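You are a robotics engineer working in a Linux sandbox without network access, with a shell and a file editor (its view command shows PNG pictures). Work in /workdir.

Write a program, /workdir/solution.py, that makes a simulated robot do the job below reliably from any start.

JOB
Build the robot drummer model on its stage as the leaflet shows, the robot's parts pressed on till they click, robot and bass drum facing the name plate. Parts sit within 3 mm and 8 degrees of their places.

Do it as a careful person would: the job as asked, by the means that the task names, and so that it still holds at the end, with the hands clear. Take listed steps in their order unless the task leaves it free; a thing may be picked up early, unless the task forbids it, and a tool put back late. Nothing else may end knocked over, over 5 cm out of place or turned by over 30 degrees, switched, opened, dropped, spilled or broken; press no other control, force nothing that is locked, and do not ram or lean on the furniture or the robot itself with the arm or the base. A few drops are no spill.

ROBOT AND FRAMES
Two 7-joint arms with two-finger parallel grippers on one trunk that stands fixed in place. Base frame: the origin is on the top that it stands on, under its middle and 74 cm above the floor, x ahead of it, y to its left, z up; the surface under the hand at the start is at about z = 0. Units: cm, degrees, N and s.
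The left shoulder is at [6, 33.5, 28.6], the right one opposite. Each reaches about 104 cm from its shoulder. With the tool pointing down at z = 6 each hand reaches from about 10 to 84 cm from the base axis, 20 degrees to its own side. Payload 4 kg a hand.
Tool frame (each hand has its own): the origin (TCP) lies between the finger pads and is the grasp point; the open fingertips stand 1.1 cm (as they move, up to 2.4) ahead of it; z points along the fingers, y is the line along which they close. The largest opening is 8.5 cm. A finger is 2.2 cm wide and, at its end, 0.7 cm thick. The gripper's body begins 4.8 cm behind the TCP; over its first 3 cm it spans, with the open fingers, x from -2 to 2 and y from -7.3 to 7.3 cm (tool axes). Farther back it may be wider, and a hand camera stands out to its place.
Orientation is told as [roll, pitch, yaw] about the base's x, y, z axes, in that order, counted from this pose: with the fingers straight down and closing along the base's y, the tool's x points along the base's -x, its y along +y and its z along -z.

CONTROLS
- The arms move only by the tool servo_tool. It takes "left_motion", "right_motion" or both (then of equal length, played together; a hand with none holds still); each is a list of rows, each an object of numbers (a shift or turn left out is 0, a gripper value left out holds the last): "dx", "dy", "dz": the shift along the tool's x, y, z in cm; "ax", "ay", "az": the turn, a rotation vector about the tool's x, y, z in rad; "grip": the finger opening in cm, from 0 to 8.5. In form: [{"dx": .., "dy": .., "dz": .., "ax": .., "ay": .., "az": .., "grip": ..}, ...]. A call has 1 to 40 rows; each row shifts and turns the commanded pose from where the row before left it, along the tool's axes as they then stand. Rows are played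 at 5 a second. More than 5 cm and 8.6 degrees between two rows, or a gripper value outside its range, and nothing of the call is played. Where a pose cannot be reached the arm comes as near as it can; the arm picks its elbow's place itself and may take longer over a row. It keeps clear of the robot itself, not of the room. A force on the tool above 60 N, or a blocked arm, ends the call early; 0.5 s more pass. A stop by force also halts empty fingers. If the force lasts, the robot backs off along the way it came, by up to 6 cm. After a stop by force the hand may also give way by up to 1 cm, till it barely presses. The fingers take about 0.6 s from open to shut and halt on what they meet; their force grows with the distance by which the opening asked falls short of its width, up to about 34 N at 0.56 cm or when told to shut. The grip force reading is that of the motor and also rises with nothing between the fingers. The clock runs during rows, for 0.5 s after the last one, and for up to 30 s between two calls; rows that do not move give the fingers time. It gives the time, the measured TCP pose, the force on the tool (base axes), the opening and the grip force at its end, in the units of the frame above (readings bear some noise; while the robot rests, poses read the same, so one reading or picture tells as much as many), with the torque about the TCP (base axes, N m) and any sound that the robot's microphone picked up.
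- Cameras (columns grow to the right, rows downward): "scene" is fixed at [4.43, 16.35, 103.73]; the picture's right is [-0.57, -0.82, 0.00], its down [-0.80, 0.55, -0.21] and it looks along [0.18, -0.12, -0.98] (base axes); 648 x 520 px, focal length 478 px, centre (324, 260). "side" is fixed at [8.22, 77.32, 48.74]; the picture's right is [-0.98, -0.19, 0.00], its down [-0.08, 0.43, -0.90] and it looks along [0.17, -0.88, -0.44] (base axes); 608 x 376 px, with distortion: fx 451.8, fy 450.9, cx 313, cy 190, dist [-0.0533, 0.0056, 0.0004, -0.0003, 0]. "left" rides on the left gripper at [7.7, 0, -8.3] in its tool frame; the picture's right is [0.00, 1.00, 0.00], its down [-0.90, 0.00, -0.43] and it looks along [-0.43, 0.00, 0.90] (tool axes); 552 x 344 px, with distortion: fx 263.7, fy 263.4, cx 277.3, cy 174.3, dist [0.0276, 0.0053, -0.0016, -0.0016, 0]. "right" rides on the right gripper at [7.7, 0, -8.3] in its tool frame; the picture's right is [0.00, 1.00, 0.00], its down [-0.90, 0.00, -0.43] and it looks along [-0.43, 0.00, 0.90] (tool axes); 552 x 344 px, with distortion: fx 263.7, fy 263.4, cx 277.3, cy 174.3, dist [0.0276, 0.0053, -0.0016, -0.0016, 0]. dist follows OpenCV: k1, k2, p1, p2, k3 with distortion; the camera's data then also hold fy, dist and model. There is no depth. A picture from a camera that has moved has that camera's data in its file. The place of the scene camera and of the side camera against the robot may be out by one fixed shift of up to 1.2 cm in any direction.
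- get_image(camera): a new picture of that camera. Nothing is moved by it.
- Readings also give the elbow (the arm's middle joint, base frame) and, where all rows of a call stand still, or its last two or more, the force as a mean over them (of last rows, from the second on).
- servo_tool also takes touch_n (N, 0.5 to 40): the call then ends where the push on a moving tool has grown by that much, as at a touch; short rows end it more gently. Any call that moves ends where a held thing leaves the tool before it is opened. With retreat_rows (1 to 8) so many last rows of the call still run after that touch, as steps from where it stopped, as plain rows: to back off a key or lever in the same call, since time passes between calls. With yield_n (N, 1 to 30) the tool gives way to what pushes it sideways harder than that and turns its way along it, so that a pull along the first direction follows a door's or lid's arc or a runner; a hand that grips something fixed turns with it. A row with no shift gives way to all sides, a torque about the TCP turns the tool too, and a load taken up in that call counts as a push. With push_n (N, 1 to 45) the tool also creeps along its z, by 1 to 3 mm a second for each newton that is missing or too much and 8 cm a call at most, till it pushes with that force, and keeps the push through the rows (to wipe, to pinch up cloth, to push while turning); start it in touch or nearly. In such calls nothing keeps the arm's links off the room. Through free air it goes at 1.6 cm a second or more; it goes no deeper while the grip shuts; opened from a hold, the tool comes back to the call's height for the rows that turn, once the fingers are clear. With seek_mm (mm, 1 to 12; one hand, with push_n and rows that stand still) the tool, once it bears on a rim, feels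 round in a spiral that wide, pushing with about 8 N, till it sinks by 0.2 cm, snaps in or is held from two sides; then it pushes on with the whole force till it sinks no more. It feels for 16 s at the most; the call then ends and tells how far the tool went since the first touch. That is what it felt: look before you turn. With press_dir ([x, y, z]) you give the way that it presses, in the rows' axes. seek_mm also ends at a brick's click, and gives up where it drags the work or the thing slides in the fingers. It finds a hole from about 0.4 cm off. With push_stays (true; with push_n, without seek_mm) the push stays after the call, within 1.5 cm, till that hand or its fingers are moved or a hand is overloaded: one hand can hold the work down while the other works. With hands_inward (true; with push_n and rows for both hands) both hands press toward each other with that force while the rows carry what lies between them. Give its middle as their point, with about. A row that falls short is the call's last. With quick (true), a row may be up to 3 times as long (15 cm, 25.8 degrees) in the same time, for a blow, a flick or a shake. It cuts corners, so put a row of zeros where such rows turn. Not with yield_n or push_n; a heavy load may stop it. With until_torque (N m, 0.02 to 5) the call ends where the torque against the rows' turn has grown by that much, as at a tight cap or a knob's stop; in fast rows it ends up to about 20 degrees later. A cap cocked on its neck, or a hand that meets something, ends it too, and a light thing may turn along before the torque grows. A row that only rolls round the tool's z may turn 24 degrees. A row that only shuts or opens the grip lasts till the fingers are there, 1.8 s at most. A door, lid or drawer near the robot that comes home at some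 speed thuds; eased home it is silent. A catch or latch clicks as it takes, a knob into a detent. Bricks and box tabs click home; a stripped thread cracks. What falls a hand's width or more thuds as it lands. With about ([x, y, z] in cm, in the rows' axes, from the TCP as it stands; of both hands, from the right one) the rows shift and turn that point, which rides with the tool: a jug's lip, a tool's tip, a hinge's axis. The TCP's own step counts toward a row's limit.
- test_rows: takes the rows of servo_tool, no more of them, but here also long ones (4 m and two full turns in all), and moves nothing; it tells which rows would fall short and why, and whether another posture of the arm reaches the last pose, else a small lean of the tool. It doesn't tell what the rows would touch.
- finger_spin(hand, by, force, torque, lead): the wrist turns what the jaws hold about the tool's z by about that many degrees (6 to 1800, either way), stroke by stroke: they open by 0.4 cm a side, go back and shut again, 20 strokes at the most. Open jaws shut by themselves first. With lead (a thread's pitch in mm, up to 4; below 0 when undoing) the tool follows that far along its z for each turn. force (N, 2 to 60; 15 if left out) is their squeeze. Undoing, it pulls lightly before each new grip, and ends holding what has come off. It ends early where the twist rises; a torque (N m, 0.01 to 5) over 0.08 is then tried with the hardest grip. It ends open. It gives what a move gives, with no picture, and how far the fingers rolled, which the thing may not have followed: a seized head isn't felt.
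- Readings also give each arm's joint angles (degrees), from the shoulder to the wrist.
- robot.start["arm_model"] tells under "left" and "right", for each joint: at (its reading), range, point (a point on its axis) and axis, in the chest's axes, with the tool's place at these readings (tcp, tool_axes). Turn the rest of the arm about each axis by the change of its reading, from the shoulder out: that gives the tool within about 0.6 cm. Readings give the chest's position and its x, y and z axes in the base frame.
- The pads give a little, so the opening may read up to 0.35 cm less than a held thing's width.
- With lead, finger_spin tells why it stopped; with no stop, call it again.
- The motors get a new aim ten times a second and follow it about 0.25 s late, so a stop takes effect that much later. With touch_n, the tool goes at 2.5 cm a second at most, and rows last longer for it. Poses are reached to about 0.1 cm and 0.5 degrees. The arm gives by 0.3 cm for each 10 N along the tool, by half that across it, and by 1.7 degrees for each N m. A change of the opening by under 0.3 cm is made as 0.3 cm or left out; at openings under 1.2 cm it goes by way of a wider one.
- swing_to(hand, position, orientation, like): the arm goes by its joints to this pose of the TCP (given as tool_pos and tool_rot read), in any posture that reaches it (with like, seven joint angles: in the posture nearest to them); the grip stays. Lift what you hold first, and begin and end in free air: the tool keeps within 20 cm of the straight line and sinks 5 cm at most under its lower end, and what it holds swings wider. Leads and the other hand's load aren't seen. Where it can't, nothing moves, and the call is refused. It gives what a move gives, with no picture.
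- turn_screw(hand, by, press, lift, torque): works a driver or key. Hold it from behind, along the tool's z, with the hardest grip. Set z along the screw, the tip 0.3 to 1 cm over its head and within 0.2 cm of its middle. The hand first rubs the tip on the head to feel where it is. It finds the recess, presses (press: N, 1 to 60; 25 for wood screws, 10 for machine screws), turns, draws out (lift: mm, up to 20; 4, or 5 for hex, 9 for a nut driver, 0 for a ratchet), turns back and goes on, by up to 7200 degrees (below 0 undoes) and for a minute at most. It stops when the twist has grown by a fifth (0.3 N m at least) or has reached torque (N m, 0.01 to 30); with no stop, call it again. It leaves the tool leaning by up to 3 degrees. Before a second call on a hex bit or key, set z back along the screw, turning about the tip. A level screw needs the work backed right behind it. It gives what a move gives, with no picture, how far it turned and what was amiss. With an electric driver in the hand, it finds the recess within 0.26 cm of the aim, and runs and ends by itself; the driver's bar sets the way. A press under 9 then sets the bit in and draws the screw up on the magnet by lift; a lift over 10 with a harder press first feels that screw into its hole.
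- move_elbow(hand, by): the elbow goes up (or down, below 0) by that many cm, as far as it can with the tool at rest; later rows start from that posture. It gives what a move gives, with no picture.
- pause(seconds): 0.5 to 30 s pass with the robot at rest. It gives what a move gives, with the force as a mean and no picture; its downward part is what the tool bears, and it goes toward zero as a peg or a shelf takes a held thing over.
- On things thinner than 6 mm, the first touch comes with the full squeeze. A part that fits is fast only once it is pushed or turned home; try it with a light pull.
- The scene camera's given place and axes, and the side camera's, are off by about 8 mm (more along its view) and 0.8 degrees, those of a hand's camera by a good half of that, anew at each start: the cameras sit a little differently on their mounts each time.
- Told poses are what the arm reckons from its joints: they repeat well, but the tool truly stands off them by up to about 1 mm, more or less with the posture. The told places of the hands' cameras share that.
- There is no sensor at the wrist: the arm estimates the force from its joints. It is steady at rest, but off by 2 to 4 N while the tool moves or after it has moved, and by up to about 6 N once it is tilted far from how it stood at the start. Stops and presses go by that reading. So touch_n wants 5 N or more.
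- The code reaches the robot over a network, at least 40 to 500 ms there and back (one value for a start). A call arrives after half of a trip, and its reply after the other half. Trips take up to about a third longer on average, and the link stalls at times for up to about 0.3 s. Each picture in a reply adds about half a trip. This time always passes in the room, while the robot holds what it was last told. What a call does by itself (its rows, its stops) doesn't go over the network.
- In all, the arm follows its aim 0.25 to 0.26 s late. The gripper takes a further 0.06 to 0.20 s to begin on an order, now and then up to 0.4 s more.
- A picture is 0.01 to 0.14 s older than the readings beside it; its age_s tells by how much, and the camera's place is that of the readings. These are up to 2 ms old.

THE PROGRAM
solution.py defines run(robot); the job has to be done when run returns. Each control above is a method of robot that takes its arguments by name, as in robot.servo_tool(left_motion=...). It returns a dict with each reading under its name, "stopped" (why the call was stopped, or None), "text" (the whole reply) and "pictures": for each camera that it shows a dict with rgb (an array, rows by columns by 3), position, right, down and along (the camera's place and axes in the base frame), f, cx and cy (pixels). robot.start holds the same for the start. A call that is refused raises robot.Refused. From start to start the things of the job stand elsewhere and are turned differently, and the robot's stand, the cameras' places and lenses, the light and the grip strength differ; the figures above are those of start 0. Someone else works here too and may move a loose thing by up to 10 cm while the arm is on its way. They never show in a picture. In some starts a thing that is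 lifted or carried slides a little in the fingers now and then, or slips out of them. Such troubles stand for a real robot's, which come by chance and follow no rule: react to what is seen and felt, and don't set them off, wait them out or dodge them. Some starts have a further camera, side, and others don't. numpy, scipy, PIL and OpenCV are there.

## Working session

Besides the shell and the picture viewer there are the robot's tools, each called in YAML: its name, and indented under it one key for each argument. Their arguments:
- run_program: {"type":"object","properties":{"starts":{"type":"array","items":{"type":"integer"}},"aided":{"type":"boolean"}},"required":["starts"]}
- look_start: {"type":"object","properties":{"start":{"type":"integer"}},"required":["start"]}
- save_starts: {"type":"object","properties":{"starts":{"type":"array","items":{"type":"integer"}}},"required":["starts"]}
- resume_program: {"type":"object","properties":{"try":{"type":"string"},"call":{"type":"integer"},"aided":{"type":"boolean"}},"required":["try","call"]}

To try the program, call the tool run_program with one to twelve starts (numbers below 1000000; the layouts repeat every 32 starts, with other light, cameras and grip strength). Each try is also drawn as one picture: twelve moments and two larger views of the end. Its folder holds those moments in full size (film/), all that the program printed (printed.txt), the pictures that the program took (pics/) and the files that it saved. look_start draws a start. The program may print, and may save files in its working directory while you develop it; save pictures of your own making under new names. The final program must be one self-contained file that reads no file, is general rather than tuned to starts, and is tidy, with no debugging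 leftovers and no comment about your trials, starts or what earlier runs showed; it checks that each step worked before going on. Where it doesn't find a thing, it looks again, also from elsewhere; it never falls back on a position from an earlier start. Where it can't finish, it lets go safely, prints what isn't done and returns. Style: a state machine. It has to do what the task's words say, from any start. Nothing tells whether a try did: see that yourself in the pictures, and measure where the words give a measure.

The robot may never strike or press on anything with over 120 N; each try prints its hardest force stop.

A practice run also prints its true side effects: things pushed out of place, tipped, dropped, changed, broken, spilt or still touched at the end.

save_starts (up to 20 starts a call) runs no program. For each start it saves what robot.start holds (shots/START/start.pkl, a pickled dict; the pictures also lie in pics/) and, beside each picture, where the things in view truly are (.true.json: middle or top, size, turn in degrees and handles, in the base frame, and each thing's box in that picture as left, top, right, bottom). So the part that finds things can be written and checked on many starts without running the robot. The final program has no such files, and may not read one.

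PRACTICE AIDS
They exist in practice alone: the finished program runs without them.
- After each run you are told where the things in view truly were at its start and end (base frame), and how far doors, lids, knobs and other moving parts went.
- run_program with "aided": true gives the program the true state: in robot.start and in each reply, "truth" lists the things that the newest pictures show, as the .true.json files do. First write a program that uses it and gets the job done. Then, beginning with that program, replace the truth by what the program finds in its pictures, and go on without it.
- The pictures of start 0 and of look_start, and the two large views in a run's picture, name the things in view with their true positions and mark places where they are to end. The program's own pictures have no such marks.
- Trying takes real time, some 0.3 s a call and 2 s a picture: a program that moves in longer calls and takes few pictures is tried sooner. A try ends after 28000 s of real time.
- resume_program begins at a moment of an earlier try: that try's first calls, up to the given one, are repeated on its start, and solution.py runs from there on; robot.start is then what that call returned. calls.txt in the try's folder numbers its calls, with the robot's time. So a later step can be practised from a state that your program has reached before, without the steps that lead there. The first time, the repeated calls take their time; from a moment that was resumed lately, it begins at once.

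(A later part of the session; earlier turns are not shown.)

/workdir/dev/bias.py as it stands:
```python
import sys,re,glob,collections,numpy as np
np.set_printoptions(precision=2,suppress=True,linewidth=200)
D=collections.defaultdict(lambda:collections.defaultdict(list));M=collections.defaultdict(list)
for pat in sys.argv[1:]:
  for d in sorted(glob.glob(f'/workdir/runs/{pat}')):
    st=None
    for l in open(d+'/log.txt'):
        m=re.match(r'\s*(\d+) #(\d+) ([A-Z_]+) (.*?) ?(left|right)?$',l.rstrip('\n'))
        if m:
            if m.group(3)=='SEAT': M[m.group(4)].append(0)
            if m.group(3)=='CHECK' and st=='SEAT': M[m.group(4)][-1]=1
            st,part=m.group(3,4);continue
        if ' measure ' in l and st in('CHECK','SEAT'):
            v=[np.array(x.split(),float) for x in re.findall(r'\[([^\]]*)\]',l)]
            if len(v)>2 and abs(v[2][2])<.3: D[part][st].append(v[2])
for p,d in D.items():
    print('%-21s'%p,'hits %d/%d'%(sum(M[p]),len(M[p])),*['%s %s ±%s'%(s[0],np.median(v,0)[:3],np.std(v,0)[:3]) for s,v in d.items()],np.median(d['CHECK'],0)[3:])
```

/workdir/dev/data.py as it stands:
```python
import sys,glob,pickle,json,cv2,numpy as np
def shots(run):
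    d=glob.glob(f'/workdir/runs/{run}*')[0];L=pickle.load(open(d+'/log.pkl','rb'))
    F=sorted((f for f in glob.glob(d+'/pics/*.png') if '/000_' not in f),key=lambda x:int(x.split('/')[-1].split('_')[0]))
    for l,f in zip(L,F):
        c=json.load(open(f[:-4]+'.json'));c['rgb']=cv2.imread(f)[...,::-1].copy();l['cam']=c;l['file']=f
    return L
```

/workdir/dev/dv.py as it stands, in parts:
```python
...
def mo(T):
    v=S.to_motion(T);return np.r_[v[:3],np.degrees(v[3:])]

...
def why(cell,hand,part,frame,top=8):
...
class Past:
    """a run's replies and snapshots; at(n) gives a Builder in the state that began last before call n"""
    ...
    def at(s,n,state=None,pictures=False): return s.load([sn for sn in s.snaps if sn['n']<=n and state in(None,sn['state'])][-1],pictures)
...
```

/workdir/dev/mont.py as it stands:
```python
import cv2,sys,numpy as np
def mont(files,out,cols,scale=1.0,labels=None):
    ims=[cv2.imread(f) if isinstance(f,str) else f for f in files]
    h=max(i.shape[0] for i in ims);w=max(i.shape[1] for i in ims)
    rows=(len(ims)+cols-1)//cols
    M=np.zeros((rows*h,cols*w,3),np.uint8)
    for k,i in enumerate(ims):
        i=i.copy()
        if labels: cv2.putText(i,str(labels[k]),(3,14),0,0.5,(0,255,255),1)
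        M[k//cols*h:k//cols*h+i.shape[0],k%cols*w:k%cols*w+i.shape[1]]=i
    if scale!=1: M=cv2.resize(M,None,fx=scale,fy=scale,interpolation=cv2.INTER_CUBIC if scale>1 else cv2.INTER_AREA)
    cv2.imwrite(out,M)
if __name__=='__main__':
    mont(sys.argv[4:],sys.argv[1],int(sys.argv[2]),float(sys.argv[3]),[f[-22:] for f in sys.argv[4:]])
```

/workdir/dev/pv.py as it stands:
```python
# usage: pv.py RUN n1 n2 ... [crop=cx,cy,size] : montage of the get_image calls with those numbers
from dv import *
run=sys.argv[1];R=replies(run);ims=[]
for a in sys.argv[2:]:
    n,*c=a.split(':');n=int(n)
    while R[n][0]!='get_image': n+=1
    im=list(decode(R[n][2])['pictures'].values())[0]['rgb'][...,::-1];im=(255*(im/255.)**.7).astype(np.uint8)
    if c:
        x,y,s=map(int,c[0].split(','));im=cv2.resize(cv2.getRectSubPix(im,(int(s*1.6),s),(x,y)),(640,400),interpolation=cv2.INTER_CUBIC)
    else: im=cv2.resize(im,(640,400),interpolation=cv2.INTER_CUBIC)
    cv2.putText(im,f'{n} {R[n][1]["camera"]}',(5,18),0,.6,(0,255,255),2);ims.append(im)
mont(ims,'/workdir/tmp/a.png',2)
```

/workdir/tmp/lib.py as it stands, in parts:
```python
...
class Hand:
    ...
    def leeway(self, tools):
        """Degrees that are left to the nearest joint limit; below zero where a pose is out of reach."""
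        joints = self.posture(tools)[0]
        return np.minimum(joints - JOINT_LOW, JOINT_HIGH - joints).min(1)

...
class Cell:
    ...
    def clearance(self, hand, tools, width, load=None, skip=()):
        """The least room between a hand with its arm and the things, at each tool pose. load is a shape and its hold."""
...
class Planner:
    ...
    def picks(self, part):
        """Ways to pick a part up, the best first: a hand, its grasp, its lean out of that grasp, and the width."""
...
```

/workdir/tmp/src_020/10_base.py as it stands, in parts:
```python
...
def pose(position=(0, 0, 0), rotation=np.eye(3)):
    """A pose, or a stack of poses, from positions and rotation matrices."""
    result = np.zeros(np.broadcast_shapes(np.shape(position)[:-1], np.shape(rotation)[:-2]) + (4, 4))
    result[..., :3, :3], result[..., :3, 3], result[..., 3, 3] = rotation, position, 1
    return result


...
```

View /workdir/tmp/a.png

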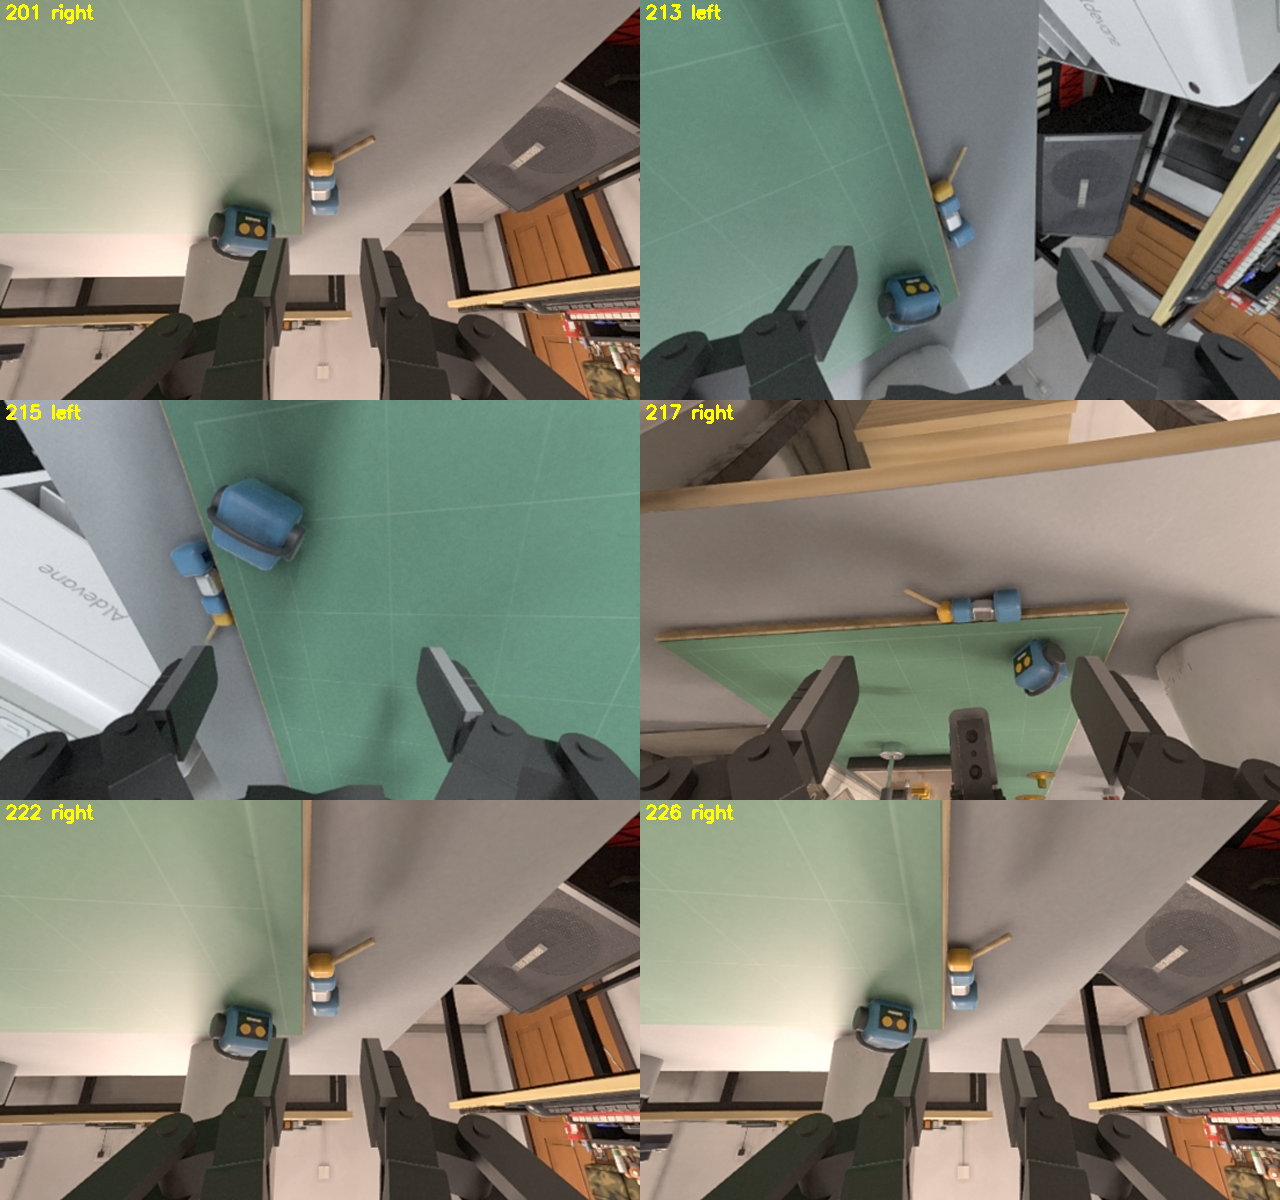

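```bash
cd /workdir && cat > tmp/g9.py <<'E'
from dv import *
P=Past('024_start9');b=P.at(195,'PICK');c=b.cell;part=b.part;pl=b.planner
print(part.name,mo(part.pose),mo(b.scene.board.pose))
for k,(hand,grasp,lean,w) in enumerate(pl.picks(part)):
    t=part.pose@grasp@lean
    print(hand.name,w,t[:3,3],t[:3,2],'lean',mo(lean)[3].round(),'clr',[c.clearance(hand,t[None],w+s,skip=[part]).round(2)[0] for s in (0,1.5)],'lee',hand.leeway(t[None]).round())
for h in c.hands: why(c,h,part,part.pose,8)
E
dev/py tmp/g9.py; sed -n 95,200p dev/src/10_base.py
```

```text
left arm [ 22.08 -40.68   0.72  72.02 -65.29  69.76] [30.81 -1.39  0.    0.    0.   -0.87]
right 1.55 [ 23.41 -41.37   2.47] [-0.68 -0.04 -0.73] lean 0.0 clr [np.float64(-0.14), np.float64(-0.1)] lee [23.]
right 1.25 [ 25.9  -41.1    2.35] [-0.68 -0.04 -0.73] lean 0.0 clr [np.float64(-0.26), np.float64(-0.22)] lee [28.]
right 1.55 [ 23.61 -41.36   2.69] [-0.68 -0.04 -0.73] lean 0.0 clr [np.float64(-0.14), np.float64(-0.19)] lee [24.]
right 1.25 [ 26.1  -41.08   2.57] [-0.68 -0.04 -0.73] lean 0.0 clr [np.float64(-0.04), np.float64(-0.06)] lee [28.]
left 1.55 [ 21.89 -41.05   2.74] [-0.04 -0.22 -0.97] lean -12.0 clr [np.float64(-0.17), np.float64(-0.25)] lee [14.]
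left 1.55 [ 21.89 -41.05   2.74] [-0.04 -0.22 -0.97] lean 12.0 clr [np.float64(-0.17), np.float64(-0.25)] lee [14.]
left 1.55 [ 21.91 -41.04   3.04] [-0.04 -0.22 -0.97] lean -12.0 clr [np.float64(-0.25), np.float64(-0.27)] lee [14.]
left 1.55 [ 21.91 -41.04   3.04] [-0.04 -0.22 -0.97] lean 12.0 clr [np.float64(-0.25), np.float64(-0.3)] lee [14.]
left 1.55 [ 22.37 -41.02   3.28] [-0.2  -0.23 -0.95] lean 12.0 clr [np.float64(-0.3), np.float64(-0.29)] lee [7.]
right 1.25 [ 24.9  -41.53   3.17] [-0.23  0.18 -0.96] lean -12.0 clr [np.float64(-0.05), np.float64(0.01)] lee [6.]
right 1.25 [ 24.9  -41.53   3.17] [-0.23  0.18 -0.96] lean 12.0 clr [np.float64(-0.08), np.float64(0.01)] lee [6.]
left 1.25 [ 24.39 -40.77   2.92] [-0.04 -0.22 -0.97] lean 12.0 clr [np.float64(-0.27), np.float64(-0.29)] lee [12.]
left tilt ok 214 reach ok 0
right tilt ok 214 reach ok 44
   g 1096 w 1.25 tilt 42 lee 28 [('board', -0.06), ('rack', 0.75)]
   g 494 w 1.55 tilt 42 lee 23 [('board', -0.14), ('rack', 0.14)]
   g 556 w 1.55 tilt 42 lee 23 [('board', -0.19), ('rack', 0.02)]
   g 1062 w 1.25 tilt 42 lee 27 [('board', -0.26), ('rack', 0.85)]
   g 432 w 1.55 tilt 42 lee 22 [('board', -0.36), ('rack', 0.26)]
   g 1028 w 1.25 tilt 42 lee 27 [('board', -0.44), ('rack', 0.96)]
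   g 370 w 1.55 tilt 42 lee 22 [('board', -0.61), ('rack', 0.42)]
   g 994 w 1.25 tilt 42 lee 26 [('board', -0.73), ('furniture', 0.88)]
CUBE_TURNS = pose(rotation=Rotation.create_group('O').as_matrix())


class Piece:
    """A convex solid of one colour: the hull of its points, and a coarser hull for distances and rays."""

    def __init__(self, colour, points, corners=None):
        self.colour = colour
        self.points = np.asarray(points, float)
        self.corners = self.points if corners is None else np.asarray(corners, float)
        normals = unit(np.unique(ConvexHull(self.corners).equations[:, :3].round(4) + 0.0, axis=0))
        self.planes = np.c_[normals, -(self.points @ normals.T).max(0)]
        self.face_axes = axes(-normals, (0.6, 0.64, 0.48))


def block(colour, x, y, z, rounding=0.0, place=EYE):
    """A box between the given bounds."""
    corners = np.array(list(itertools.product(x, y, z)), float)
    points = corners
    if rounding:
        bulge = unit([c for c in itertools.product(range(4), repeat=3) if sum(c) == 3]) - 1
        points = (corners[:, None] + np.sign(corners - corners.mean(0))[:, None] * rounding * bulge).reshape(-1, 3)
    return Piece(colour, carry(place, points), carry(place, corners))


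def rod(colour, start, end, radius, end_radius=None):
    """A cylinder or a cone between two points."""
    a = np.arange(36) * np.pi / 18
    ring = np.c_[np.cos(a), np.sin(a)] @ axes(np.subtract(end, start), (0.6, 0.64, 0.48))[:, :2].T
    points = np.vstack([start + radius * ring, end + (end_radius or radius) * ring])
    return Piece(colour, points, points[::3])


def disc(colour, radius, z, top_radius=None, at=(0, 0)):
    """An upright cylinder or cone between two heights."""
    return rod(colour, (*at, z[0]), (*at, z[1]), radius, top_radius)


def mirrored(*pieces, flip=(-1, 1, 1)):
    return [*pieces, *(Piece(p.colour, p.points * flip, p.corners * flip) for p in pieces)]


class Shape:
    """A union of pieces."""

    def __init__(self, *pieces):
        self.pieces = pieces
        self.colours = np.array([p.colour for p in pieces])
        self.planes = np.vstack([p.planes for p in pieces]).astype(np.float32)
        bounds = np.cumsum([0] + [len(p.planes) for p in pieces])
        self.spans = [slice(a, b) for a, b in zip(bounds, bounds[1:])]
        self.corners = np.vstack([p.corners for p in pieces])
        self.centre = (self.corners.min(0) + self.corners.max(0)) / 2
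        self.radius = length(self.corners - self.centre).max()

    def distances(self, points):
        """The least distance from each piece to each point (pieces x points), below zero inside."""
        heights = self.planes[:, :3] @ np.float32(points).reshape(-1, 3).T
        heights += self.planes[:, 3:]
        return np.array([heights[span].max(0) for span in self.spans])

    def distance(self, points):
        flat = points.reshape(-1, 3)
        chunks = [self.distances(flat[i:i + 4000]).min(0) for i in range(0, max(len(flat), 1), 4000)]
        return np.concatenate(chunks).reshape(points.shape[:-1])

    def hits(self, origins, rays, margin=0.0):
        """How far along each ray each piece, grown by the margin, begins (pieces x rays); inf for a miss."""
        heights = self.planes[:, :3] @ np.float32(origins).reshape(-1, 3).T + self.planes[:, 3:] - margin
        slopes = self.planes[:, :3] @ np.float32(rays).T + 1e-9
        reach = -heights / slopes
        ins, outs = np.where(slopes < 0, reach, -np.inf), np.where(slopes < 0, np.inf, reach)
        enter = np.array([ins[span].max(0) for span in self.spans])
        leave = np.array([outs[span].min(0) for span in self.spans])
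        return np.where((enter < leave) & (enter > 0), enter, np.inf)

    def contour(self, eye):
        """Points on the edges that an eye sees: places, outward normals, their pieces and the colours beside them."""
        points, tangents, owners = [np.zeros((0, 3))], [np.zeros((0, 3))], [np.zeros(0, int)]
        for index, piece in enumerate(self.pieces):
            heights = piece.planes @ np.r_[eye, 1]
            if heights.max() < 0.5:
                continue
            local = (piece.points - eye) @ piece.face_axes[heights.argmax()]
            ring = piece.points[cv2.convexHull(np.float32(local[:, :2] / local[:, 2:]), returnPoints=False)[:, 0]]
            sides = np.roll(ring, -1, 0) - ring
            sight = ring + sides / 2 - eye
            spans = length(np.cross(sides, sight)) / length(sight) ** 2 / PIXEL
            ends = np.cumsum(spans)
            marks = np.arange(1.3, ends[-1], max(2.5, ends[-1] / 240))
            side = np.searchsorted(ends, marks)
            points.append(ring[side] + sides[side] * (1 - (ends[side] - marks) / spans[side])[:, None])
            tangents.append(sides[side])
            owners.append(np.full(len(side), index))
        points, tangents, owners = (np.concatenate(values) for values in (points, tangents, owners))
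        reach, rays = length(points - eye), unit(points - eye)
        normals = unit(np.cross(tangents, rays))
        front, beside = (self.hits(eye, rays + pixels * PIXEL * normals) for pixels in (0, 1.5))
        front[owners, np.arange(len(owners))] = beside[owners, np.arange(len(owners))] = np.inf
        outside = np.where(np.isfinite(beside.min(0)), self.colours[beside.argmin(0)], -1)
        keep = (front.min(0) > reach - 0.06) & (self.colours[owners] != outside)
        return points[keep], normals[keep], owners[keep], outside[keep]

    def sketches(self):
        """For each of the lines of sight: short strokes along the contour, as pairs of points, and its length."""
```

```bash
cd /workdir && grep -n -B7 -A3 "seat is not" runs/024_start25/log.txt | cut -c1-200 | head -70;  grep -n -B7 -A3 "seat is not" runs/024_start11/log.txt | cut -c1-200; grep -n -B7 -A3 "fell short" runs/024_start9/log.txt | cut -c1-200; python3 dev/bias.py 'runs/024*'; cat dev/sm.py | head -30
```

```text
260- 961 #441    grip right at [49.9  -1.22  0.98] g [-0.8  -0.14  6.31] [ 0.7   0.12 -0.71] w 1.16/1.20 tilt 1
261- 963 #442 CARRY small cymbal's stand right
262- 963 #443    load False 0.19 [-0. -0.  0.  0. -0.  0.]
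263-1005 #453    watch [-16.44  -4.25  11.59] own [11.49 -4.09 10.11]
264-1005 #453 LINE_UP small cymbal's stand right
265-1005 #455    load True 0.21 [-0.07  0.05  0.02 -0.23 -0.5   0.16]
266-1005 #455    measure 2 [0.63 0.22] stage [ 0.02 -0.   -0.12] [ 0.03  0.1   3.52  0.4  -0.53 -0.  ]
267:1005 #455   !! its seat is not where it was
268-1005 #455 RECOVER small cymbal's stand right
269-1005 #457    measure 2 [0.63] stage [-0.01 -0.03 -0.02]
270-1005 #457 CARRY small cymbal's stand right
271-1005 #458    load False 0.18 [ 0.  0. -0. -0.  0. -0.]
272-1018 #461    watch [-16.38  -4.47  11.59] own [11.49 -3.99 10.24]
273-1018 #461 LINE_UP small cymbal's stand right
274-1018 #463    load True 0.23 [-0.03  0.03  0.01 -0.1   0.31  0.04]
275-1018 #463    measure 2 [0.63 0.22] stage [ 0.   -0.02  0.02] [0.03 0.03 3.53 0.1  0.45 0.  ]
276:1018 #463   !! its seat is not where it was
277-1018 #463 RECOVER small cymbal's stand right
278-1018 #465    measure 2 [0.63] stage [-0. -0.  0.]
279-1018 #465 CARRY small cymbal's stand right
280-1018 #466    load False 0.17 [ 0.  0. -0.  0.  0. -0.]
281-1024 #468    watch [-16.99  -0.03  11.55] own [11.58 -3.97 10.15]
282-1024 #468 LINE_UP small cymbal's stand right
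283-1024 #470    load True 0.22 [-0.09  0.    0.1   0.04 -0.58  0.  ]
284-1024 #470    measure 2 [0.63 0.21] stage [-0.01  0.   -0.09] [ 0.15 -0.01  3.53 -0.04 -0.54  0.  ]
285:1024 #470   !! its seat is not where it was
286-1024 #470 RECOVER small cymbal's stand right
287-1024 #472    measure 2 [0.63] stage [-0.    0.01 -0.02]
288-1024 #472 CARRY small cymbal's stand right
301-1131 #540 CARRY large cymbal's stand left
302-1131 #541    load True 0.33 [-0.04  0.03  0.04 -0.28 -0.69  0.04]
303-1136 #543    no way right [43.11 11.43 17.61] [-0.48  0.34 -0.81]
304-1148 #546    watch [ -7.58 -28.07  11.57] own [ 3.15 -9.3  16.3 ]
305-1148 #546 LINE_UP large cymbal's stand left
306-1148 #548    load True 0.23 [ 0.1   0.04 -0.12 -0.26  0.22  0.11]
307-1148 #548    measure 2 [0.77 0.21] stage [ 0.03 -0.06 -0.03] [ 0.1  -0.03  3.6  -0.19  0.23 -0.  ]
308:1148 #548   !! its seat is not where it was
309-1148 #548 RECOVER large cymbal's stand left
310-1148 #550    measure 2 [0.77] stage [ 0.    0.   -0.01]
311-1148 #550 CARRY large cymbal's stand left
360-1748 #810    measure 2 [0.87 0.43] stage [ 0.    0.03 -0.02] [-0.03  0.03 -0.01  0.08  0.07  0.  ]
361-1748 #810 FIND small cymbal's stand left
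362-1748 #810 PICK small cymbal's stand left
363-1756 #813    refine True 0.45 [ 0.01 -0.03  0.06 -0.11 -0.    0.  ]
364-1761 #816    grip right at [ 36.07 -17.71   0.84] g [-0.19  0.23  6.61] [ 0.17 -0.2  -0.97] w 1.20/1.20 tilt 15
365-1763 #817 CARRY small cymbal's stand right
366-1763 #818    load True 0.35 [ 0.02 -0.03 -0.1  -0.22 -0.08  0.14]
367:1785 #834   !! the left arm fell short of its path
368-1785 #834 RECOVER small cymbal's stand right
369-1785 #836    measure 2 [0.76] stage [ 0.06  0.05 -0.02]
370-1785 #836 CARRY small cymbal's stand right
"""compact summary of logs: per part the states with their times, the seating numbers and troubles"""
import sys,re,glob
for pat in sys.argv[1:]:
  for d in sorted(glob.glob(f'/workdir/runs/{pat}')):
    L=open(d+'/log.txt').read().split('\n');print('==',d[14:]);cur=None;s=''
    for i,l in enumerate(L):
        m=re.match(r'\s*(\d+) #(\d+) ([A-Z_]+) (.*?) ?(left|right)?$',l)
        if m:
            t,n,st,part=m.groups()[:4]
            if part!=cur or st=='REVIEW': print(s) if s else 0;cur=part;s=f'{t:>4} #{n} {part[:9]}{part[-5:] if "stand" in part else ""}:'
            s+=' '+{'FIND':'f','PICK':'P','CARRY':'c','LINE_UP':'L','SEAT':'S','CHECK':'k','PRESS':'pr','PASS_ON':'PASS','RECOVER':''}.get(st,st)
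        elif '!!' in l: s+=' !!'+l.split('!!')[1][:38]+'#'+l.split('#')[1].split()[0]
        elif ' grip ' in l: s+='(%s %s t%s)'%(l.split('grip ')[1][0]+'-lean'*('LEAN' in l),re.search(r'w (\S+)',l).group(1),l.split()[-1])
        elif ' stop ' in l and ' h ' in l: s+=' h'+l.split()[-1]
        elif ' push ' in l: s+=' p'+re.search(r'\((\d+)',l).group(1)+('*' if 'snap' in l else '')+('>'+l.split()[-1] if ' h ' in l else '')
        elif 'no way' in l: s+='~'
        elif ' measure ' in l and st=='LINE_UP': s+='.'
        elif ' confirm ' in l and st=='FIND': s+='i'
    print(s)
```

```bash
cd /workdir && cat dev/src/30_vision.py; sed -n 200,263p dev/src/10_base.py
```

```text
# ------------------------------------------------------------------------------------------- pictures

# Per colour class: log red/green, log blue/green and log brightness against the board, and their spreads.
PALETTE = np.array([[-0.45, -0.25, 0.0, 0.09, 0.06, 0.4],
                    [0.2, -0.25, 0.1, 0.07, 0.07, 0.3],
                    [-0.5, 0.25, 0.0, 0.2, 0.1, 0.45],
                    [0.95, -0.05, -0.3, 0.3, 0.12, 0.45],
                    [0.28, -0.9, 0.3, 0.12, 0.35, 0.45],
                    [0.04, -0.12, 0.7, 0.04, 0.05, 0.2],
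                    [0.0, -0.01, 0.3, 0.05, 0.05, 0.35],
                    [0.0, 0.0, -0.7, 0.09, 0.08, 0.35]])
# How often a piece of each colour shows as each class.
SHOWS_AS = np.vstack([0.84 * np.eye(8) + 0.02, [0.14, 0.06, 0.02, 0.03, 0.02, 0.15, 0.43, 0.15],
                      [0.05, 0.02, 0.02, 0.02, 0.02, 0.25, 0.52, 0.1],
                      [0.2, 0.08, 0.04, 0.01, 0.3, 0.02, 0.03, 0.32]])
CONTRASTS = np.float32([[0.2, 1, -0.5], [0.25, -1, -0.5], [0.15, 0, 1]])


def camera_pose(data):
    return pose(data['position'], Rotation.from_matrix(np.array([data['right'], data['down'], data['along']]).T).as_matrix())


def tones(rgb):
    logs = np.log(np.float32(rgb) + 10)
    return np.stack([logs[..., 0] - logs[..., 1], logs[..., 2] - logs[..., 1], np.log(np.float32(rgb).mean(-1) + 10)], -1)


class Picture:
    """A picture from a hand camera, freed of distortion, with the grippers that may hide things in it."""

    def __init__(self, hand, data, screens):
        self.hand, self.screens = hand, screens
        self.told = camera_pose(data)
        self.focal, self.middle = data['f'], np.array([data['cx'], data['cy']])
        self.size = np.array(data['rgb'].shape[1::-1])
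        lens = np.array([[data['f'], 0, data['cx']], [0, data.get('fy', data['f']), data['cy']], [0, 0, 1]])
        ideal = np.array([[data['f'], 0, data['cx']], [0, data['f'], data['cy']], [0, 0, 1]])
        maps = cv2.initUndistortRectifyMap(lens, np.array(data.get('dist', [0.0] * 5)), None, ideal, self.size, cv2.CV_32FC1)
        self.rgb = cv2.remap(np.uint8(data['rgb']), *maps, cv2.INTER_CUBIC, borderMode=cv2.BORDER_REPLICATE)

    @property
    def camera(self):
        return self.told @ self.hand.mount

    def project(self, points, camera=None):
        """Pixels of the points, and whether they are in the picture."""
        camera = self.camera if camera is None else camera
        local = (points - camera[:3, 3]) @ camera[:3, :3]
        pixels = self.focal * local[..., :2] / np.maximum(local[..., 2:], 0.1) + self.middle
        return pixels, (local[..., 2] > 3) & ((pixels > 6) & (pixels < self.size - 7)).all(-1)

    def classes(self):
        """The chance of each colour class at each pixel, in 255ths. The board, if in view, sets the white balance."""
        tone = tones(cv2.GaussianBlur(self.rgb, (3, 3), 0.6))
        board = tone[(np.abs(tone[..., :2] - PALETTE[GREEN, :2]) < (0.2, 0.15)).all(-1)]
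        if len(board) > 8000:
            self.hand.tint = np.median(board[:, :2], 0) - PALETTE[GREEN, :2]
        tone -= np.float32([*self.hand.tint, np.median((board if len(board) > 3000 else tone)[..., 2])])
        misfit = np.stack([((tone - row[:3]) ** 2) @ row[3:] ** -2 for row in np.float32(PALETTE)], -1)
        odds = (1 + misfit / 6) ** -4.5 / np.float32(PALETTE[:, 3:].prod(1))
        return np.uint8(255 * odds / odds.sum(-1, keepdims=True) + 0.5)

    def edges(self):
        """The strength of the edge at each pixel, as a complex number at twice the angle of the edge."""
        channels = np.float32(self.rgb) @ CONTRASTS
        across, down = (ndimage.gaussian_filter(channels, (1, 1, 0), order=order) for order in ((0, 1, 0), (1, 0, 0)))
        power = np.sum(across ** 2 + down ** 2, -1)
        edges = np.stack([down ** 2 - across ** 2, -2 * across * down], -1).sum(-2) / (power + 5)[..., None]
        return (cv2.GaussianBlur(edges, None, 1.2) - 0.7 * cv2.GaussianBlur(edges, None, 8)).view(np.complex64).ravel()


def blocked(origin, points, solids, margin=0.1):
    """Which of the points are hidden from the origin by any of the solids (shape, pose)."""
    hidden = np.zeros(len(points), bool)
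    reach, rays = length(points - origin), unit(points - origin)
    for shape, frame in solids:
        towards = carry(frame, shape.centre[None])[0] - origin
        along = rays @ towards
        near = ~hidden & (towards @ towards - along ** 2 < shape.radius ** 2) & (along - shape.radius < reach)
        if near.any():
            hits = shape.hits(carry(inverse(frame), origin[None]), rays[near] @ frame[:3, :3], margin).min(0)
            hidden[near] = hits < reach[near] - 0.3 - 3 * margin
    return hidden


def outline(picture, camera, shape, frame, solids):
    """Points on the visible edges of a shape: places, outward normals, their pieces and the colours beside them."""
    points, normals, owners, outside = shape.contour(carry(inverse(frame), camera[None, :3, 3])[0])
    points, normals = carry(frame, points), normals @ frame[:3, :3].T
    keep = picture.project(points, camera)[1]
    keep[keep] = ~blocked(camera[:3, 3], points[keep], solids)
    return points[keep], normals[keep], owners[keep], outside[keep]


def find_edges(picture, pixels, normals, inside, outside, reach):
    """Searches along each normal for the edge between the two colours: offsets in pixels, and their weights."""
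    steps = np.arange(-reach - 3, reach + 6.1, 0.5)
    grid = np.float32(pixels[:, None] + steps[:, None] * normals[:, None])
    profile = cv2.remap(np.float32(picture.rgb), grid, None, cv2.INTER_CUBIC, borderMode=cv2.BORDER_REPLICATE) @ CONTRASTS
    slope = length(ndimage.gaussian_filter1d(profile, 1.3, axis=1, order=1)) * 2
    column, row = np.clip(np.int32(grid + 0.5), 0, picture.size - 1).transpose(2, 0, 1)
    inner = SHOWS_AS[inside]
    outer = np.where(outside[:, None] < 0, (1 - inner) / 7, SHOWS_AS[outside])
    belongs = np.einsum('isk,ik->is', picture.classes[row, column] / 255, inner / (inner + outer))
    fall = ndimage.correlate1d(belongs, np.array([1, 1, 2, 2, 1, 0, -1, -2, -2, -1, -1]) / 7, axis=1)
    beyond = ndimage.maximum_filter1d(belongs, 8, axis=1)[:, np.minimum(np.arange(len(steps)) + 9, len(steps) - 1)]
    fall *= 1 - beyond * (outside < 0)[:, None]
    peak = (slope >= np.roll(slope, 1, 1)) & (slope > np.roll(slope, -1, 1)) & (np.abs(steps) <= reach)
    merit = peak * slope / (slope + 6) * np.maximum(0.12 + fall, 0.01)
    best = np.clip((merit / (1 + (steps / reach) ** 2)).argmax(1), 1, len(steps) - 2)
    each = np.arange(len(best))
    before, at, after = (slope[each, best + k] for k in (-1, 0, 1))
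    offsets = steps[best] + 0.25 * np.clip((before - after) / (before - 2 * at + after - 1e-6), -1, 1)
    return offsets, np.minimum(merit[each, best] * 2.5, 1)


class Guess:
    """A frame that the pictures are to settle, with how far (cm, degrees) it may be from its likeliest pose."""

    def __init__(self, likeliest, shifts, turns, parent=None, start=None):
        self.parent = parent
        self.first = inverse(parent.pose) @ likeliest if parent else likeliest
        self.spread = np.r_[np.ones(3) * shifts, np.ones(3) * np.radians(turns)]
        self.change = EYE if start is None else inverse(likeliest) @ start

    @property
    def pose(self):
        return (self.parent.pose if self.parent else EYE) @ self.first @ self.change


def settle(models, pictures, solids, reaches=(6, 4, 3, 2), mounts=None):
    """Moves the guesses till the edges of the models (shape, guess, offset) lie on those in the pictures.

    Each picture's camera may give a little, the last one least; with mounts (a guess for each hand) the mounts give too.
    Returns, for each model and picture, the share of edge points that were found and their number.
    """
    wobbles = [Guess(EYE, 0.04 if picture is pictures[-1] else 0.08, 0.12) for picture in pictures]
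    guesses = [guess for _, guess, _ in models] + wobbles + list((mounts or {}).values())
    columns = {guess: slice(6 * i, 6 * i + 6) for i, guess in enumerate(guesses)}
    firmness = np.concatenate([guess.spread for guess in guesses]) ** -2.0
    found, counts = np.zeros((2, len(models), len(pictures)))

    def lever(frame, points, pulls):
        pulls = pulls @ frame[:3, :3]
        return np.c_[pulls, np.cross(carry(inverse(frame), points), pulls)]

    for reach in reaches:
        rows, gaps, weights = [np.zeros((0, len(firmness)))], [[]], [[]]
        placed = [(shape, guess.pose @ offset) for shape, guess, offset in models]
        for (m, (shape, guess, _)), (p, picture) in itertools.product(enumerate(models), enumerate(pictures)):
            camera = picture.camera @ (mounts[picture.hand].pose if mounts else EYE) @ wobbles[p].pose
            others = [*solids, *picture.screens, *placed[:m], *placed[m + 1:]]
            points, normals, owners, outside = outline(picture, camera, *placed[m], others)
            found[m, p], counts[m, p] = 0, len(points)
            if not len(points):
                continue
            flat = (normals @ camera[:3, :3])[:, :2]
            pixels = picture.project(points, camera)[0]
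            offsets, weight = find_edges(picture, pixels, unit(flat), shape.colours[owners], outside, reach)
            pulls = normals * (picture.focal / ((points - camera[:3, 3]) @ camera[:3, 2]) / length(flat))[:, None]
            row = np.zeros((len(points), len(firmness)))
            for moved in filter(None, (guess, guess.parent)):
                row[:, columns[moved]] = lever(moved.pose, points, pulls)
            for moved in filter(None, (wobbles[p], mounts and mounts[picture.hand])):
                row[:, columns[moved]] = -lever(camera, points, pulls)
            rows.append(row), gaps.append(offsets), weights.append(weight)
            found[m, p] = np.mean(weight * (np.abs(offsets) < 1.2))
        rows, gaps, weights = np.vstack(rows), np.concatenate(gaps), np.concatenate(weights)
        changes = np.concatenate([to_motion(guess.change) for guess in guesses])
        step, scale = np.zeros(len(firmness)), reach
        for _ in range(4):
            weighted = rows.T * weights / (1 + ((gaps - rows @ step) / scale) ** 2)
            step = np.linalg.solve(weighted @ rows + np.diag(firmness), weighted @ gaps - firmness * changes)
            scale = max(scale / 2, reach / 4)
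        for guess, span in columns.items():
            guess.change = guess.change @ from_motion(step[span])
    return found, counts


def share(found, counts):
    """The share of all the edge points that were found; it is low where there were few to look for."""
    return np.sum(found * counts) / (np.sum(counts) + 30)


        """For each of the lines of sight: short strokes along the contour, as pairs of points, and its length."""
        strokes, lengths = [], []
        for line in SIGHT_LINES:
            points, normals = self.contour(self.centre + 25 * line)[:2]
            chosen = np.int32(np.arange(48) * 0.618034 % 1 * len(points))
            strokes.append(np.stack([points[chosen], points[chosen] + 0.2 * np.cross(normals[chosen], line)], 1))
            lengths.append(len(points) * 2.5 * PIXEL * 25)
        return np.float32(strokes), np.float32(lengths)

    def skin(self):
        """Points spread evenly over the outside: places, normals, piece numbers and the area of each."""
        hulls = [ConvexHull(p.points) for p in self.pieces]
        faces = np.vstack([h.points[h.simplices] for h in hulls])
        normals = np.vstack([h.equations[:, :3] for h in hulls])
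        owners = np.repeat(np.arange(len(hulls)), [len(h.simplices) for h in hulls])
        areas = np.cumsum(length(np.cross(faces[:, 1] - faces[:, 0], faces[:, 2] - faces[:, 0])) / 2)
        count = 3000
        chosen = np.searchsorted(areas, (np.arange(count) + 0.5) * areas[-1] / count)
        points = np.einsum('ij,ijk->ik', np.random.default_rng(0).dirichlet(np.ones(3), count), faces[chosen])
        lifted = points + 0.06 * normals[chosen]
        outside = np.flatnonzero((self.distance(lifted) > 0) & (self.hits(lifted, -normals[chosen]).argmin(0) == owners[chosen]))
        kept, apart = [outside[0]], np.inf
        while len(kept) < 260:
            apart = np.minimum(apart, length(points[outside] - points[kept[-1]]))
            kept.append(outside[apart.argmax()])
        return points[kept], normals[chosen[kept]], owners[chosen[kept]], areas[-1] * len(outside) / count / len(kept)

    def exposure(self):
        """The area that each point of the skin shows to each of the lines of sight."""
        points, normals, _, area = self.skin
        return np.float32([area * np.maximum(normals @ line, 0) * (self.hits(points + 20 * line, -line[None]).min(0) > 19.9)
                           for line in SIGHT_LINES])

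    def probes(self):
        """The points that stand for the shape in checks for collisions."""
        tips = [p.points[np.unique((p.points @ all_round(14).T).argmax(0))] for p in self.pieces]
        tips = np.vstack(tips)
        return np.vstack([self.skin[0][:140], tips[self.distance(tips) > -0.05]]).astype(np.float32)

    def tips(self):
        """The outermost points."""
        points = np.vstack([p.points for p in self.pieces])
        return np.float32(points[np.unique((points @ all_round(70).T).argmax(0))])

    def gap(self, other, frames):
        """The room between this shape and another at each of its poses in this shape's frame."""
        gaps = self.distance(carry(frames, other.centre[None]))[:, 0] - other.radius
        near = gaps < 3
        if near.any():
            gaps[near] = self.distance(carry(np.float32(frames[near]), other.probes)).min(1)
        return gaps


def gap_between(shape, frames, other, other_frames):
    """The room between two shapes; the finer one is probed against the coarser one."""
    if shape.radius < other.radius:
        return other.gap(shape, inverse(other_frames) @ frames)
    return shape.gap(other, inverse(frames) @ other_frames)
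```

```bash
cd /workdir && dev/py dev/pv.py 024_start25 443 454 455 462 469 470; python3 dev/sm.py '024_start*' | cut -c1-260
```

```text
== 024_start11
   0 #0 : SURVEY
 122 #47 legs: f P(r 3.58/3.60 t0) c L.. S h0.17 p28*>0.03 k
 201 #72 torso: fi P(r 2.82/2.85 t10) c L.. S h0.13 p28*>-0.01 k
 297 #112 right arm: fiii P(l 1.60/1.55 t7) c PASS(r 1.22/1.20 t74) c L.. S h0.12 p8>0.08 k pr p28* k
 498 #199 left arm: f P(r-lean 1.66/1.55 t25) c PASS(l 1.22/1.20 t17) c L.. S h0.19 p8>0.17 k pr p28* k
 603 #250 head: fiii P(l 2.59/2.65 t19) c L.. S h0.68 p12>0.48 p28*>-0.00 k
 676 #288 snare dru: f P(r 4.35/4.40 t1) c L.. S h0.00 p8>0.00 k
 730 #315 floor tom: f P(l 4.54/4.60 t0) c L.. S h-0.03 p8>-0.03 k
 798 #346 bass drum: f P(l 4.00/4.00 t2) c L... S h1.20 p12>1.17 L.. S h1.14 p12>1.11 L.. S h1.14 p12>1.11 L.. S h0.97 p12>0.96 L.. S h0.99 p12>0.97 !! it does not go onto its peg#413  c L.. S h0.96 p12>0.94 L.. S h0.97 p12>0.95 L... S h0.98 p12>0.96 L.. S h0.
 963 #468 large tom: f P(r 3.97/4.00 t14) c L.. S p8>-0.08 k
1061 #506 small tom: f P(r 3.01/3.00 t15) c L.. S h-0.01 p8>-0.04 k
1112 #532 large cymstand: f P(l 1.22/1.20 t15) c~ L. !! its seat is not where it was#548  c L... S h0.91 p12>0.88 L.. S h0.89 p12>0.87 L.. S h0.87 p12>0.85 L.. S h0.88 p12>0.86 L.. S h0.01 p8>-0.01 k
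1235 #613 small cymstand: fii P !! it is not where it was#630  fii P(r 1.22/1.20 t17) c L.. S h0.87 p12>-0.02 p8>-0.02 k
1388 #669 large cym: f P(r 1.28/1.30 t15) c~~ L.. S h-0.03 p8>-0.04 k
1463 #702 small cym: f P(r 1.28/1.30 t15) c~ L.. S h-0.05 p8>-0.06 k
1510 #726 : REVIEW FINISH
1548 #739 3 118.201: END
== 024_start13
   0 #0 : SURVEY
 104 #45 legs: f P(r 3.60/3.60 t10) c L.. S h0.14 p28*>0.02 k
 192 #70 torso: fii P(r 2.81/2.85 t0) c L.. S h0.14 p28*>-0.03 k
 287 #109 right arm: f P(r 1.20/1.20 t11) c L.. S h0.73 L.. S h0.12 p8>0.10 k pr p28* k
 377 #153 left arm: f P(r 1.20/1.20 t20) c L.. S h0.13 p8>-0.01 k pr p28* k
 433 #186 head: fiii P(l 2.60/2.65 t9) c L.. S h0.62 p12>0.40 p28*>-0.03 k
 511 #223 snare dru: f P(l 4.36/4.40 t14) c L.. S h0.07 p8>0.05 k
 569 #250 floor tom: f P(l 4.52/4.60 t15) c L.. S p8>-0.04 k
 627 #276 bass drum: f P(l 4.00/4.00 t1) c~ L.. S h0.07 p8>0.06 k
 692 #302 large tom: f P(l 3.92/4.00 t50) c L.. S h-0.06 p8>-0.09 k
 766 #331 small tom: f P(r 2.96/3.00 t1) c L... S h0.01 p8>-0.01 k
 827 #362 large cymstand: f P(l 1.16/1.20 t15) c L.. S h0.06 p8>0.04 k
 886 #388 small cymstand: fiiiiiiiiii SURVEY fi P(r 1.20/1.20 t5) c L.. S h0.06 p8>0.05 k
1123 #479 large cym: f P(r 1.24/1.30 t16) c L.. S h0.02 p8>0.03 k
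1176 #505 small cym: f P(r 1.28/1.30 t15) c L.. S h-0.03 p8>-0.03 k
1230 #530 : REVIEW FINISH
1278 #544 0 101.198: END
== 024_start21
   0 #0 : SURVEY
  92 #45 legs: f P(r 3.61/3.60 t10) c L.. S h0.15 p28*>-0.00 k
 174 #72 torso: fiii P(r 2.81/2.85 t10) c L.. S h0.13 p28*>0.01 k
 264 #114 right arm: f P(r 1.61/1.55 t27) c PASS(l 1.20/1.20 t10) c L.. S h0.09 p8>0.08 k pr p28* k
 346 #158 left arm: fii P(l-lean 1.31/1.25 t13) c PASS SET_DOWN h-7.77 fi P(l 1.61/1.55 t17) c PASS(r 1.20/1.20 t83) c L.. S h0.73 L.. S h0.09 p8>0.04 k pr p30* k
 545 #248 head: fiii P(r 3.80/3.80 t20) c L.. S h0.72 p12>0.45 p28*>-0.07 k
 624 #290 snare dru: f P(r 4.39/4.40 t1) c L.. S h0.00 p8>0.00 k
 682 #317 floor tom: f P(l 4.60/4.60 t15) c L.. S h0.90 p12>0.01 p8>0.02 k
 744 #347 bass drum: f P(l 4.00/4.00 t1) c L.. S h0.07 p8>0.07 k
 804 #376 large tom: f P(l 3.96/4.00 t31) c L.. S h-0.05 p8>-0.07 k
 862 #404 small tom: f P(r 2.97/3.00 t14) c L.. S h0.95 p12>0.00 p8>0.01 k
 908 #431 large cymstand: f P(l 1.20/1.20 t15) c L.. S h0.06 p8>0.04 k
 946 #456 small cymstand: f P(r 1.20/1.20 t15) c L.. S h0.07 p8>0.05 k
1001 #487 large cym: f P(l 1.29/1.30 t16) c L.. S h-0.06 p8>-0.08 k
1041 #511 small cym: f P(r 1.29/1.30 t22) c L.. S h-0.06 p8>-0.08 k
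1084 #536 : REVIEW FINISH
1124 #550 0 96.3050: END
== 024_start24
   0 #0 : SURVEY
 107 #46 legs: f P(r 3.60/3.60 t0) c L.. S h0.13 p28*>0.02 k
 190 #74 torso: f P(r 2.84/2.85 t0) c L.. S h0.11 p28*>-0.04 k
 240 #100 right arm: f P(l 1.20/1.20 t1) c L.. S h0.11 p8>0.08 k pr p28* k
 321 #140 left arm: f P(l 1.64/1.55 t3) c PASS(r 1.20/1.20 t72) c L.. S h0.13 p8>0.11 k pr p28* k
 447 #196 head: fiii P(r 3.80/3.80 t20) c L.. S h0.69 p12>0.49 p28*>0.04 k
 524 #232 snare dru: f P !! it is not where it was#235  fiii P(r 4.32/4.40 t15) c L.. S h-0.03 p8>-0.05 k
 614 #274 floor tom: f P(l 4.56/4.60 t15) c L.. S h-0.03 p8>-0.04 k
 667 #300 bass drum: f P(l 4.00/4.00 t1) c L.. S h0.06 p8>0.05 k
 727 #329 large tom: f P(l 3.96/4.00 t29) c L.. S h-0.02 p8>-0.05 k
 774 #356 small tom: f P(r 2.96/3.00 t15) c L... S p8>-0.08 k
 822 #387 large cymstand: f P(l 1.16/1.20 t15) c L.. S h0.06 p8>0.05 k
 868 #415 small cymstand: f P(r 1.20/1.20 t15) c L.. S h0.03 p8>0.02 k
 920 #442 large cym: f P(l 1.28/1.30 t15) c L.. S h0.00 p8>-0.01 k
 968 #468 small cym: f P(r 1.24/1.30 t15) c L.. S h-0.06 p8>-0.07 k
1016 #495 : REVIEW FINISH
1056 #508 1 88.6284: END
== 024_start25
   0 #0 : SURVEY
 103 #46 legs: f P(r 3.60/3.60 t11) c L.. S h0.14 p28*>0.01 k
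 188 #72 torso: f P(r 2.81/2.85 t0) c L.. S h0.76 p12>0.16 p28*>0.04 k
 226 #97 right arm: f P(l 1.58/1.55 t3) c PASS(r 1.19/1.20 t76) c L.. S h0.11 p8>0.09 k pr p28* k
 346 #150 left arm: fii P(l 1.58/1.55 t7) c PASS(r 1.19/1.20 t56) c L.. S h0.79 L.. S h0.17 p8>0.16 k pr p28* k
 488 #216 head: fiii P(r 3.80/3.80 t19) c L.. S h0.72 p12>0.50 p28*>0.02 k
 580 #256 snare dru: f P(r 4.36/4.40 t15) c PASS(l 4.39/4.40 t36) c L... S h-0.04 p8>-0.05 k
 664 #296 floor tom: f P(l 4.55/4.60 t15) c L.. S p8>-0.04 k
 715 #322 bass drum: f P(l 3.99/4.00 t1) c L.. S h0.10 p8>0.08 k
 760 #347 large tom: f P(l 3.99/4.00 t30) c L.. S h-0.05 p8>-0.07 k
 816 #374 small tom: f P(l 3.00/3.00 t14) c L.. S h0.03 p8>-0.01 k
 873 #402 large cymstand: f P(l 1.19/1.20 t15) c L.. S h0.10 p8>0.08 k
 924 #427 small cymstand: fii P(r 1.16/1.20 t1) c L. !! its seat is not where it was#455  c L. !! its seat is not where it was#463  c L. !! its seat is not where it was#470  c SET_DOWN h-1.49 fi P(r 1.19/1.20 t15) c L.. S h0.03 p8>0.03 k
1098 #508 large cym: f P(l 1.29/1.30 t30) c L.. S h-0.02 p8>-0.04 k
1159 #535 small cym: f P(r 1.29/1.30 t15) c L.. S h-0.07 p8>-0.08 k
1213 #560 : REVIEW FINISH
1260 #575 3 94.1364: END
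== 024_start9
   0 #0 : SURVEY
  87 #45 legs: f P(r 3.59/3.60 t0) c L.. S h0.14 p28*>0.01 k
 164 #71 torso: fiii P(l 2.79/2.85 t10) c L.. S h0.14 p28*>0.02 k
 305 #132 right arm: fi P(l 1.60/1.55 t4) c PASS(r 1.20/1.20 t69) c L.. S h0.14 p8>0.12 k pr~ p28* k
 444 #195 left arm: f P !! the fingers met something on the way#203  fii P !! the fingers met something on the way#224  fiii P !! the fingers met something on the way#245  SURVEY f P !! the fingers met something on the way#307  fii P !! the fingers met somethi
1312 #575 head: fii P(l 2.60/2.65 t10) c~ L.. S h0.65 p12>0.47 p28*>-0.03 k
1399 #613 snare dru: f P(r 4.33/4.40 t0) c L.. S h0.06 p8>0.05 k
1458 #644 floor tom: f P(l 4.51/4.60 t1) c L.. S h0.04 p8>0.01 k
1523 #675 bass drum: f P(l 3.99/4.00 t11) c L.. S h0.12 p8>0.09 k
1576 #706 large tom: f P(r 3.99/4.00 t15) c L.. S h-0.06 p8>-0.09 k
1643 #741 small tom: fi P(r 3.00/3.00 t16) c L.. S h-0.01 p8>-0.04 k
1699 #782 large cymstand: f P(l 1.20/1.20 t15) c L.. S h-0.02 p8>-0.04 k
1748 #810 small cymstand: f P(r 1.20/1.20 t15) c !! the left arm fell short of its path#834  c L.. S h0.05 p8>0.03 k
1808 #858 large cym: f P(l 1.28/1.30 t15) c L.. S h-0.04 p8>-0.04 k
1855 #885 small cym: f P(r 1.28/1.30 t15) c L.. S h-0.03 p8>-0.04 k
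1908 #915 : REVIEW FINISH
1939 #928 13 180.85: END
```

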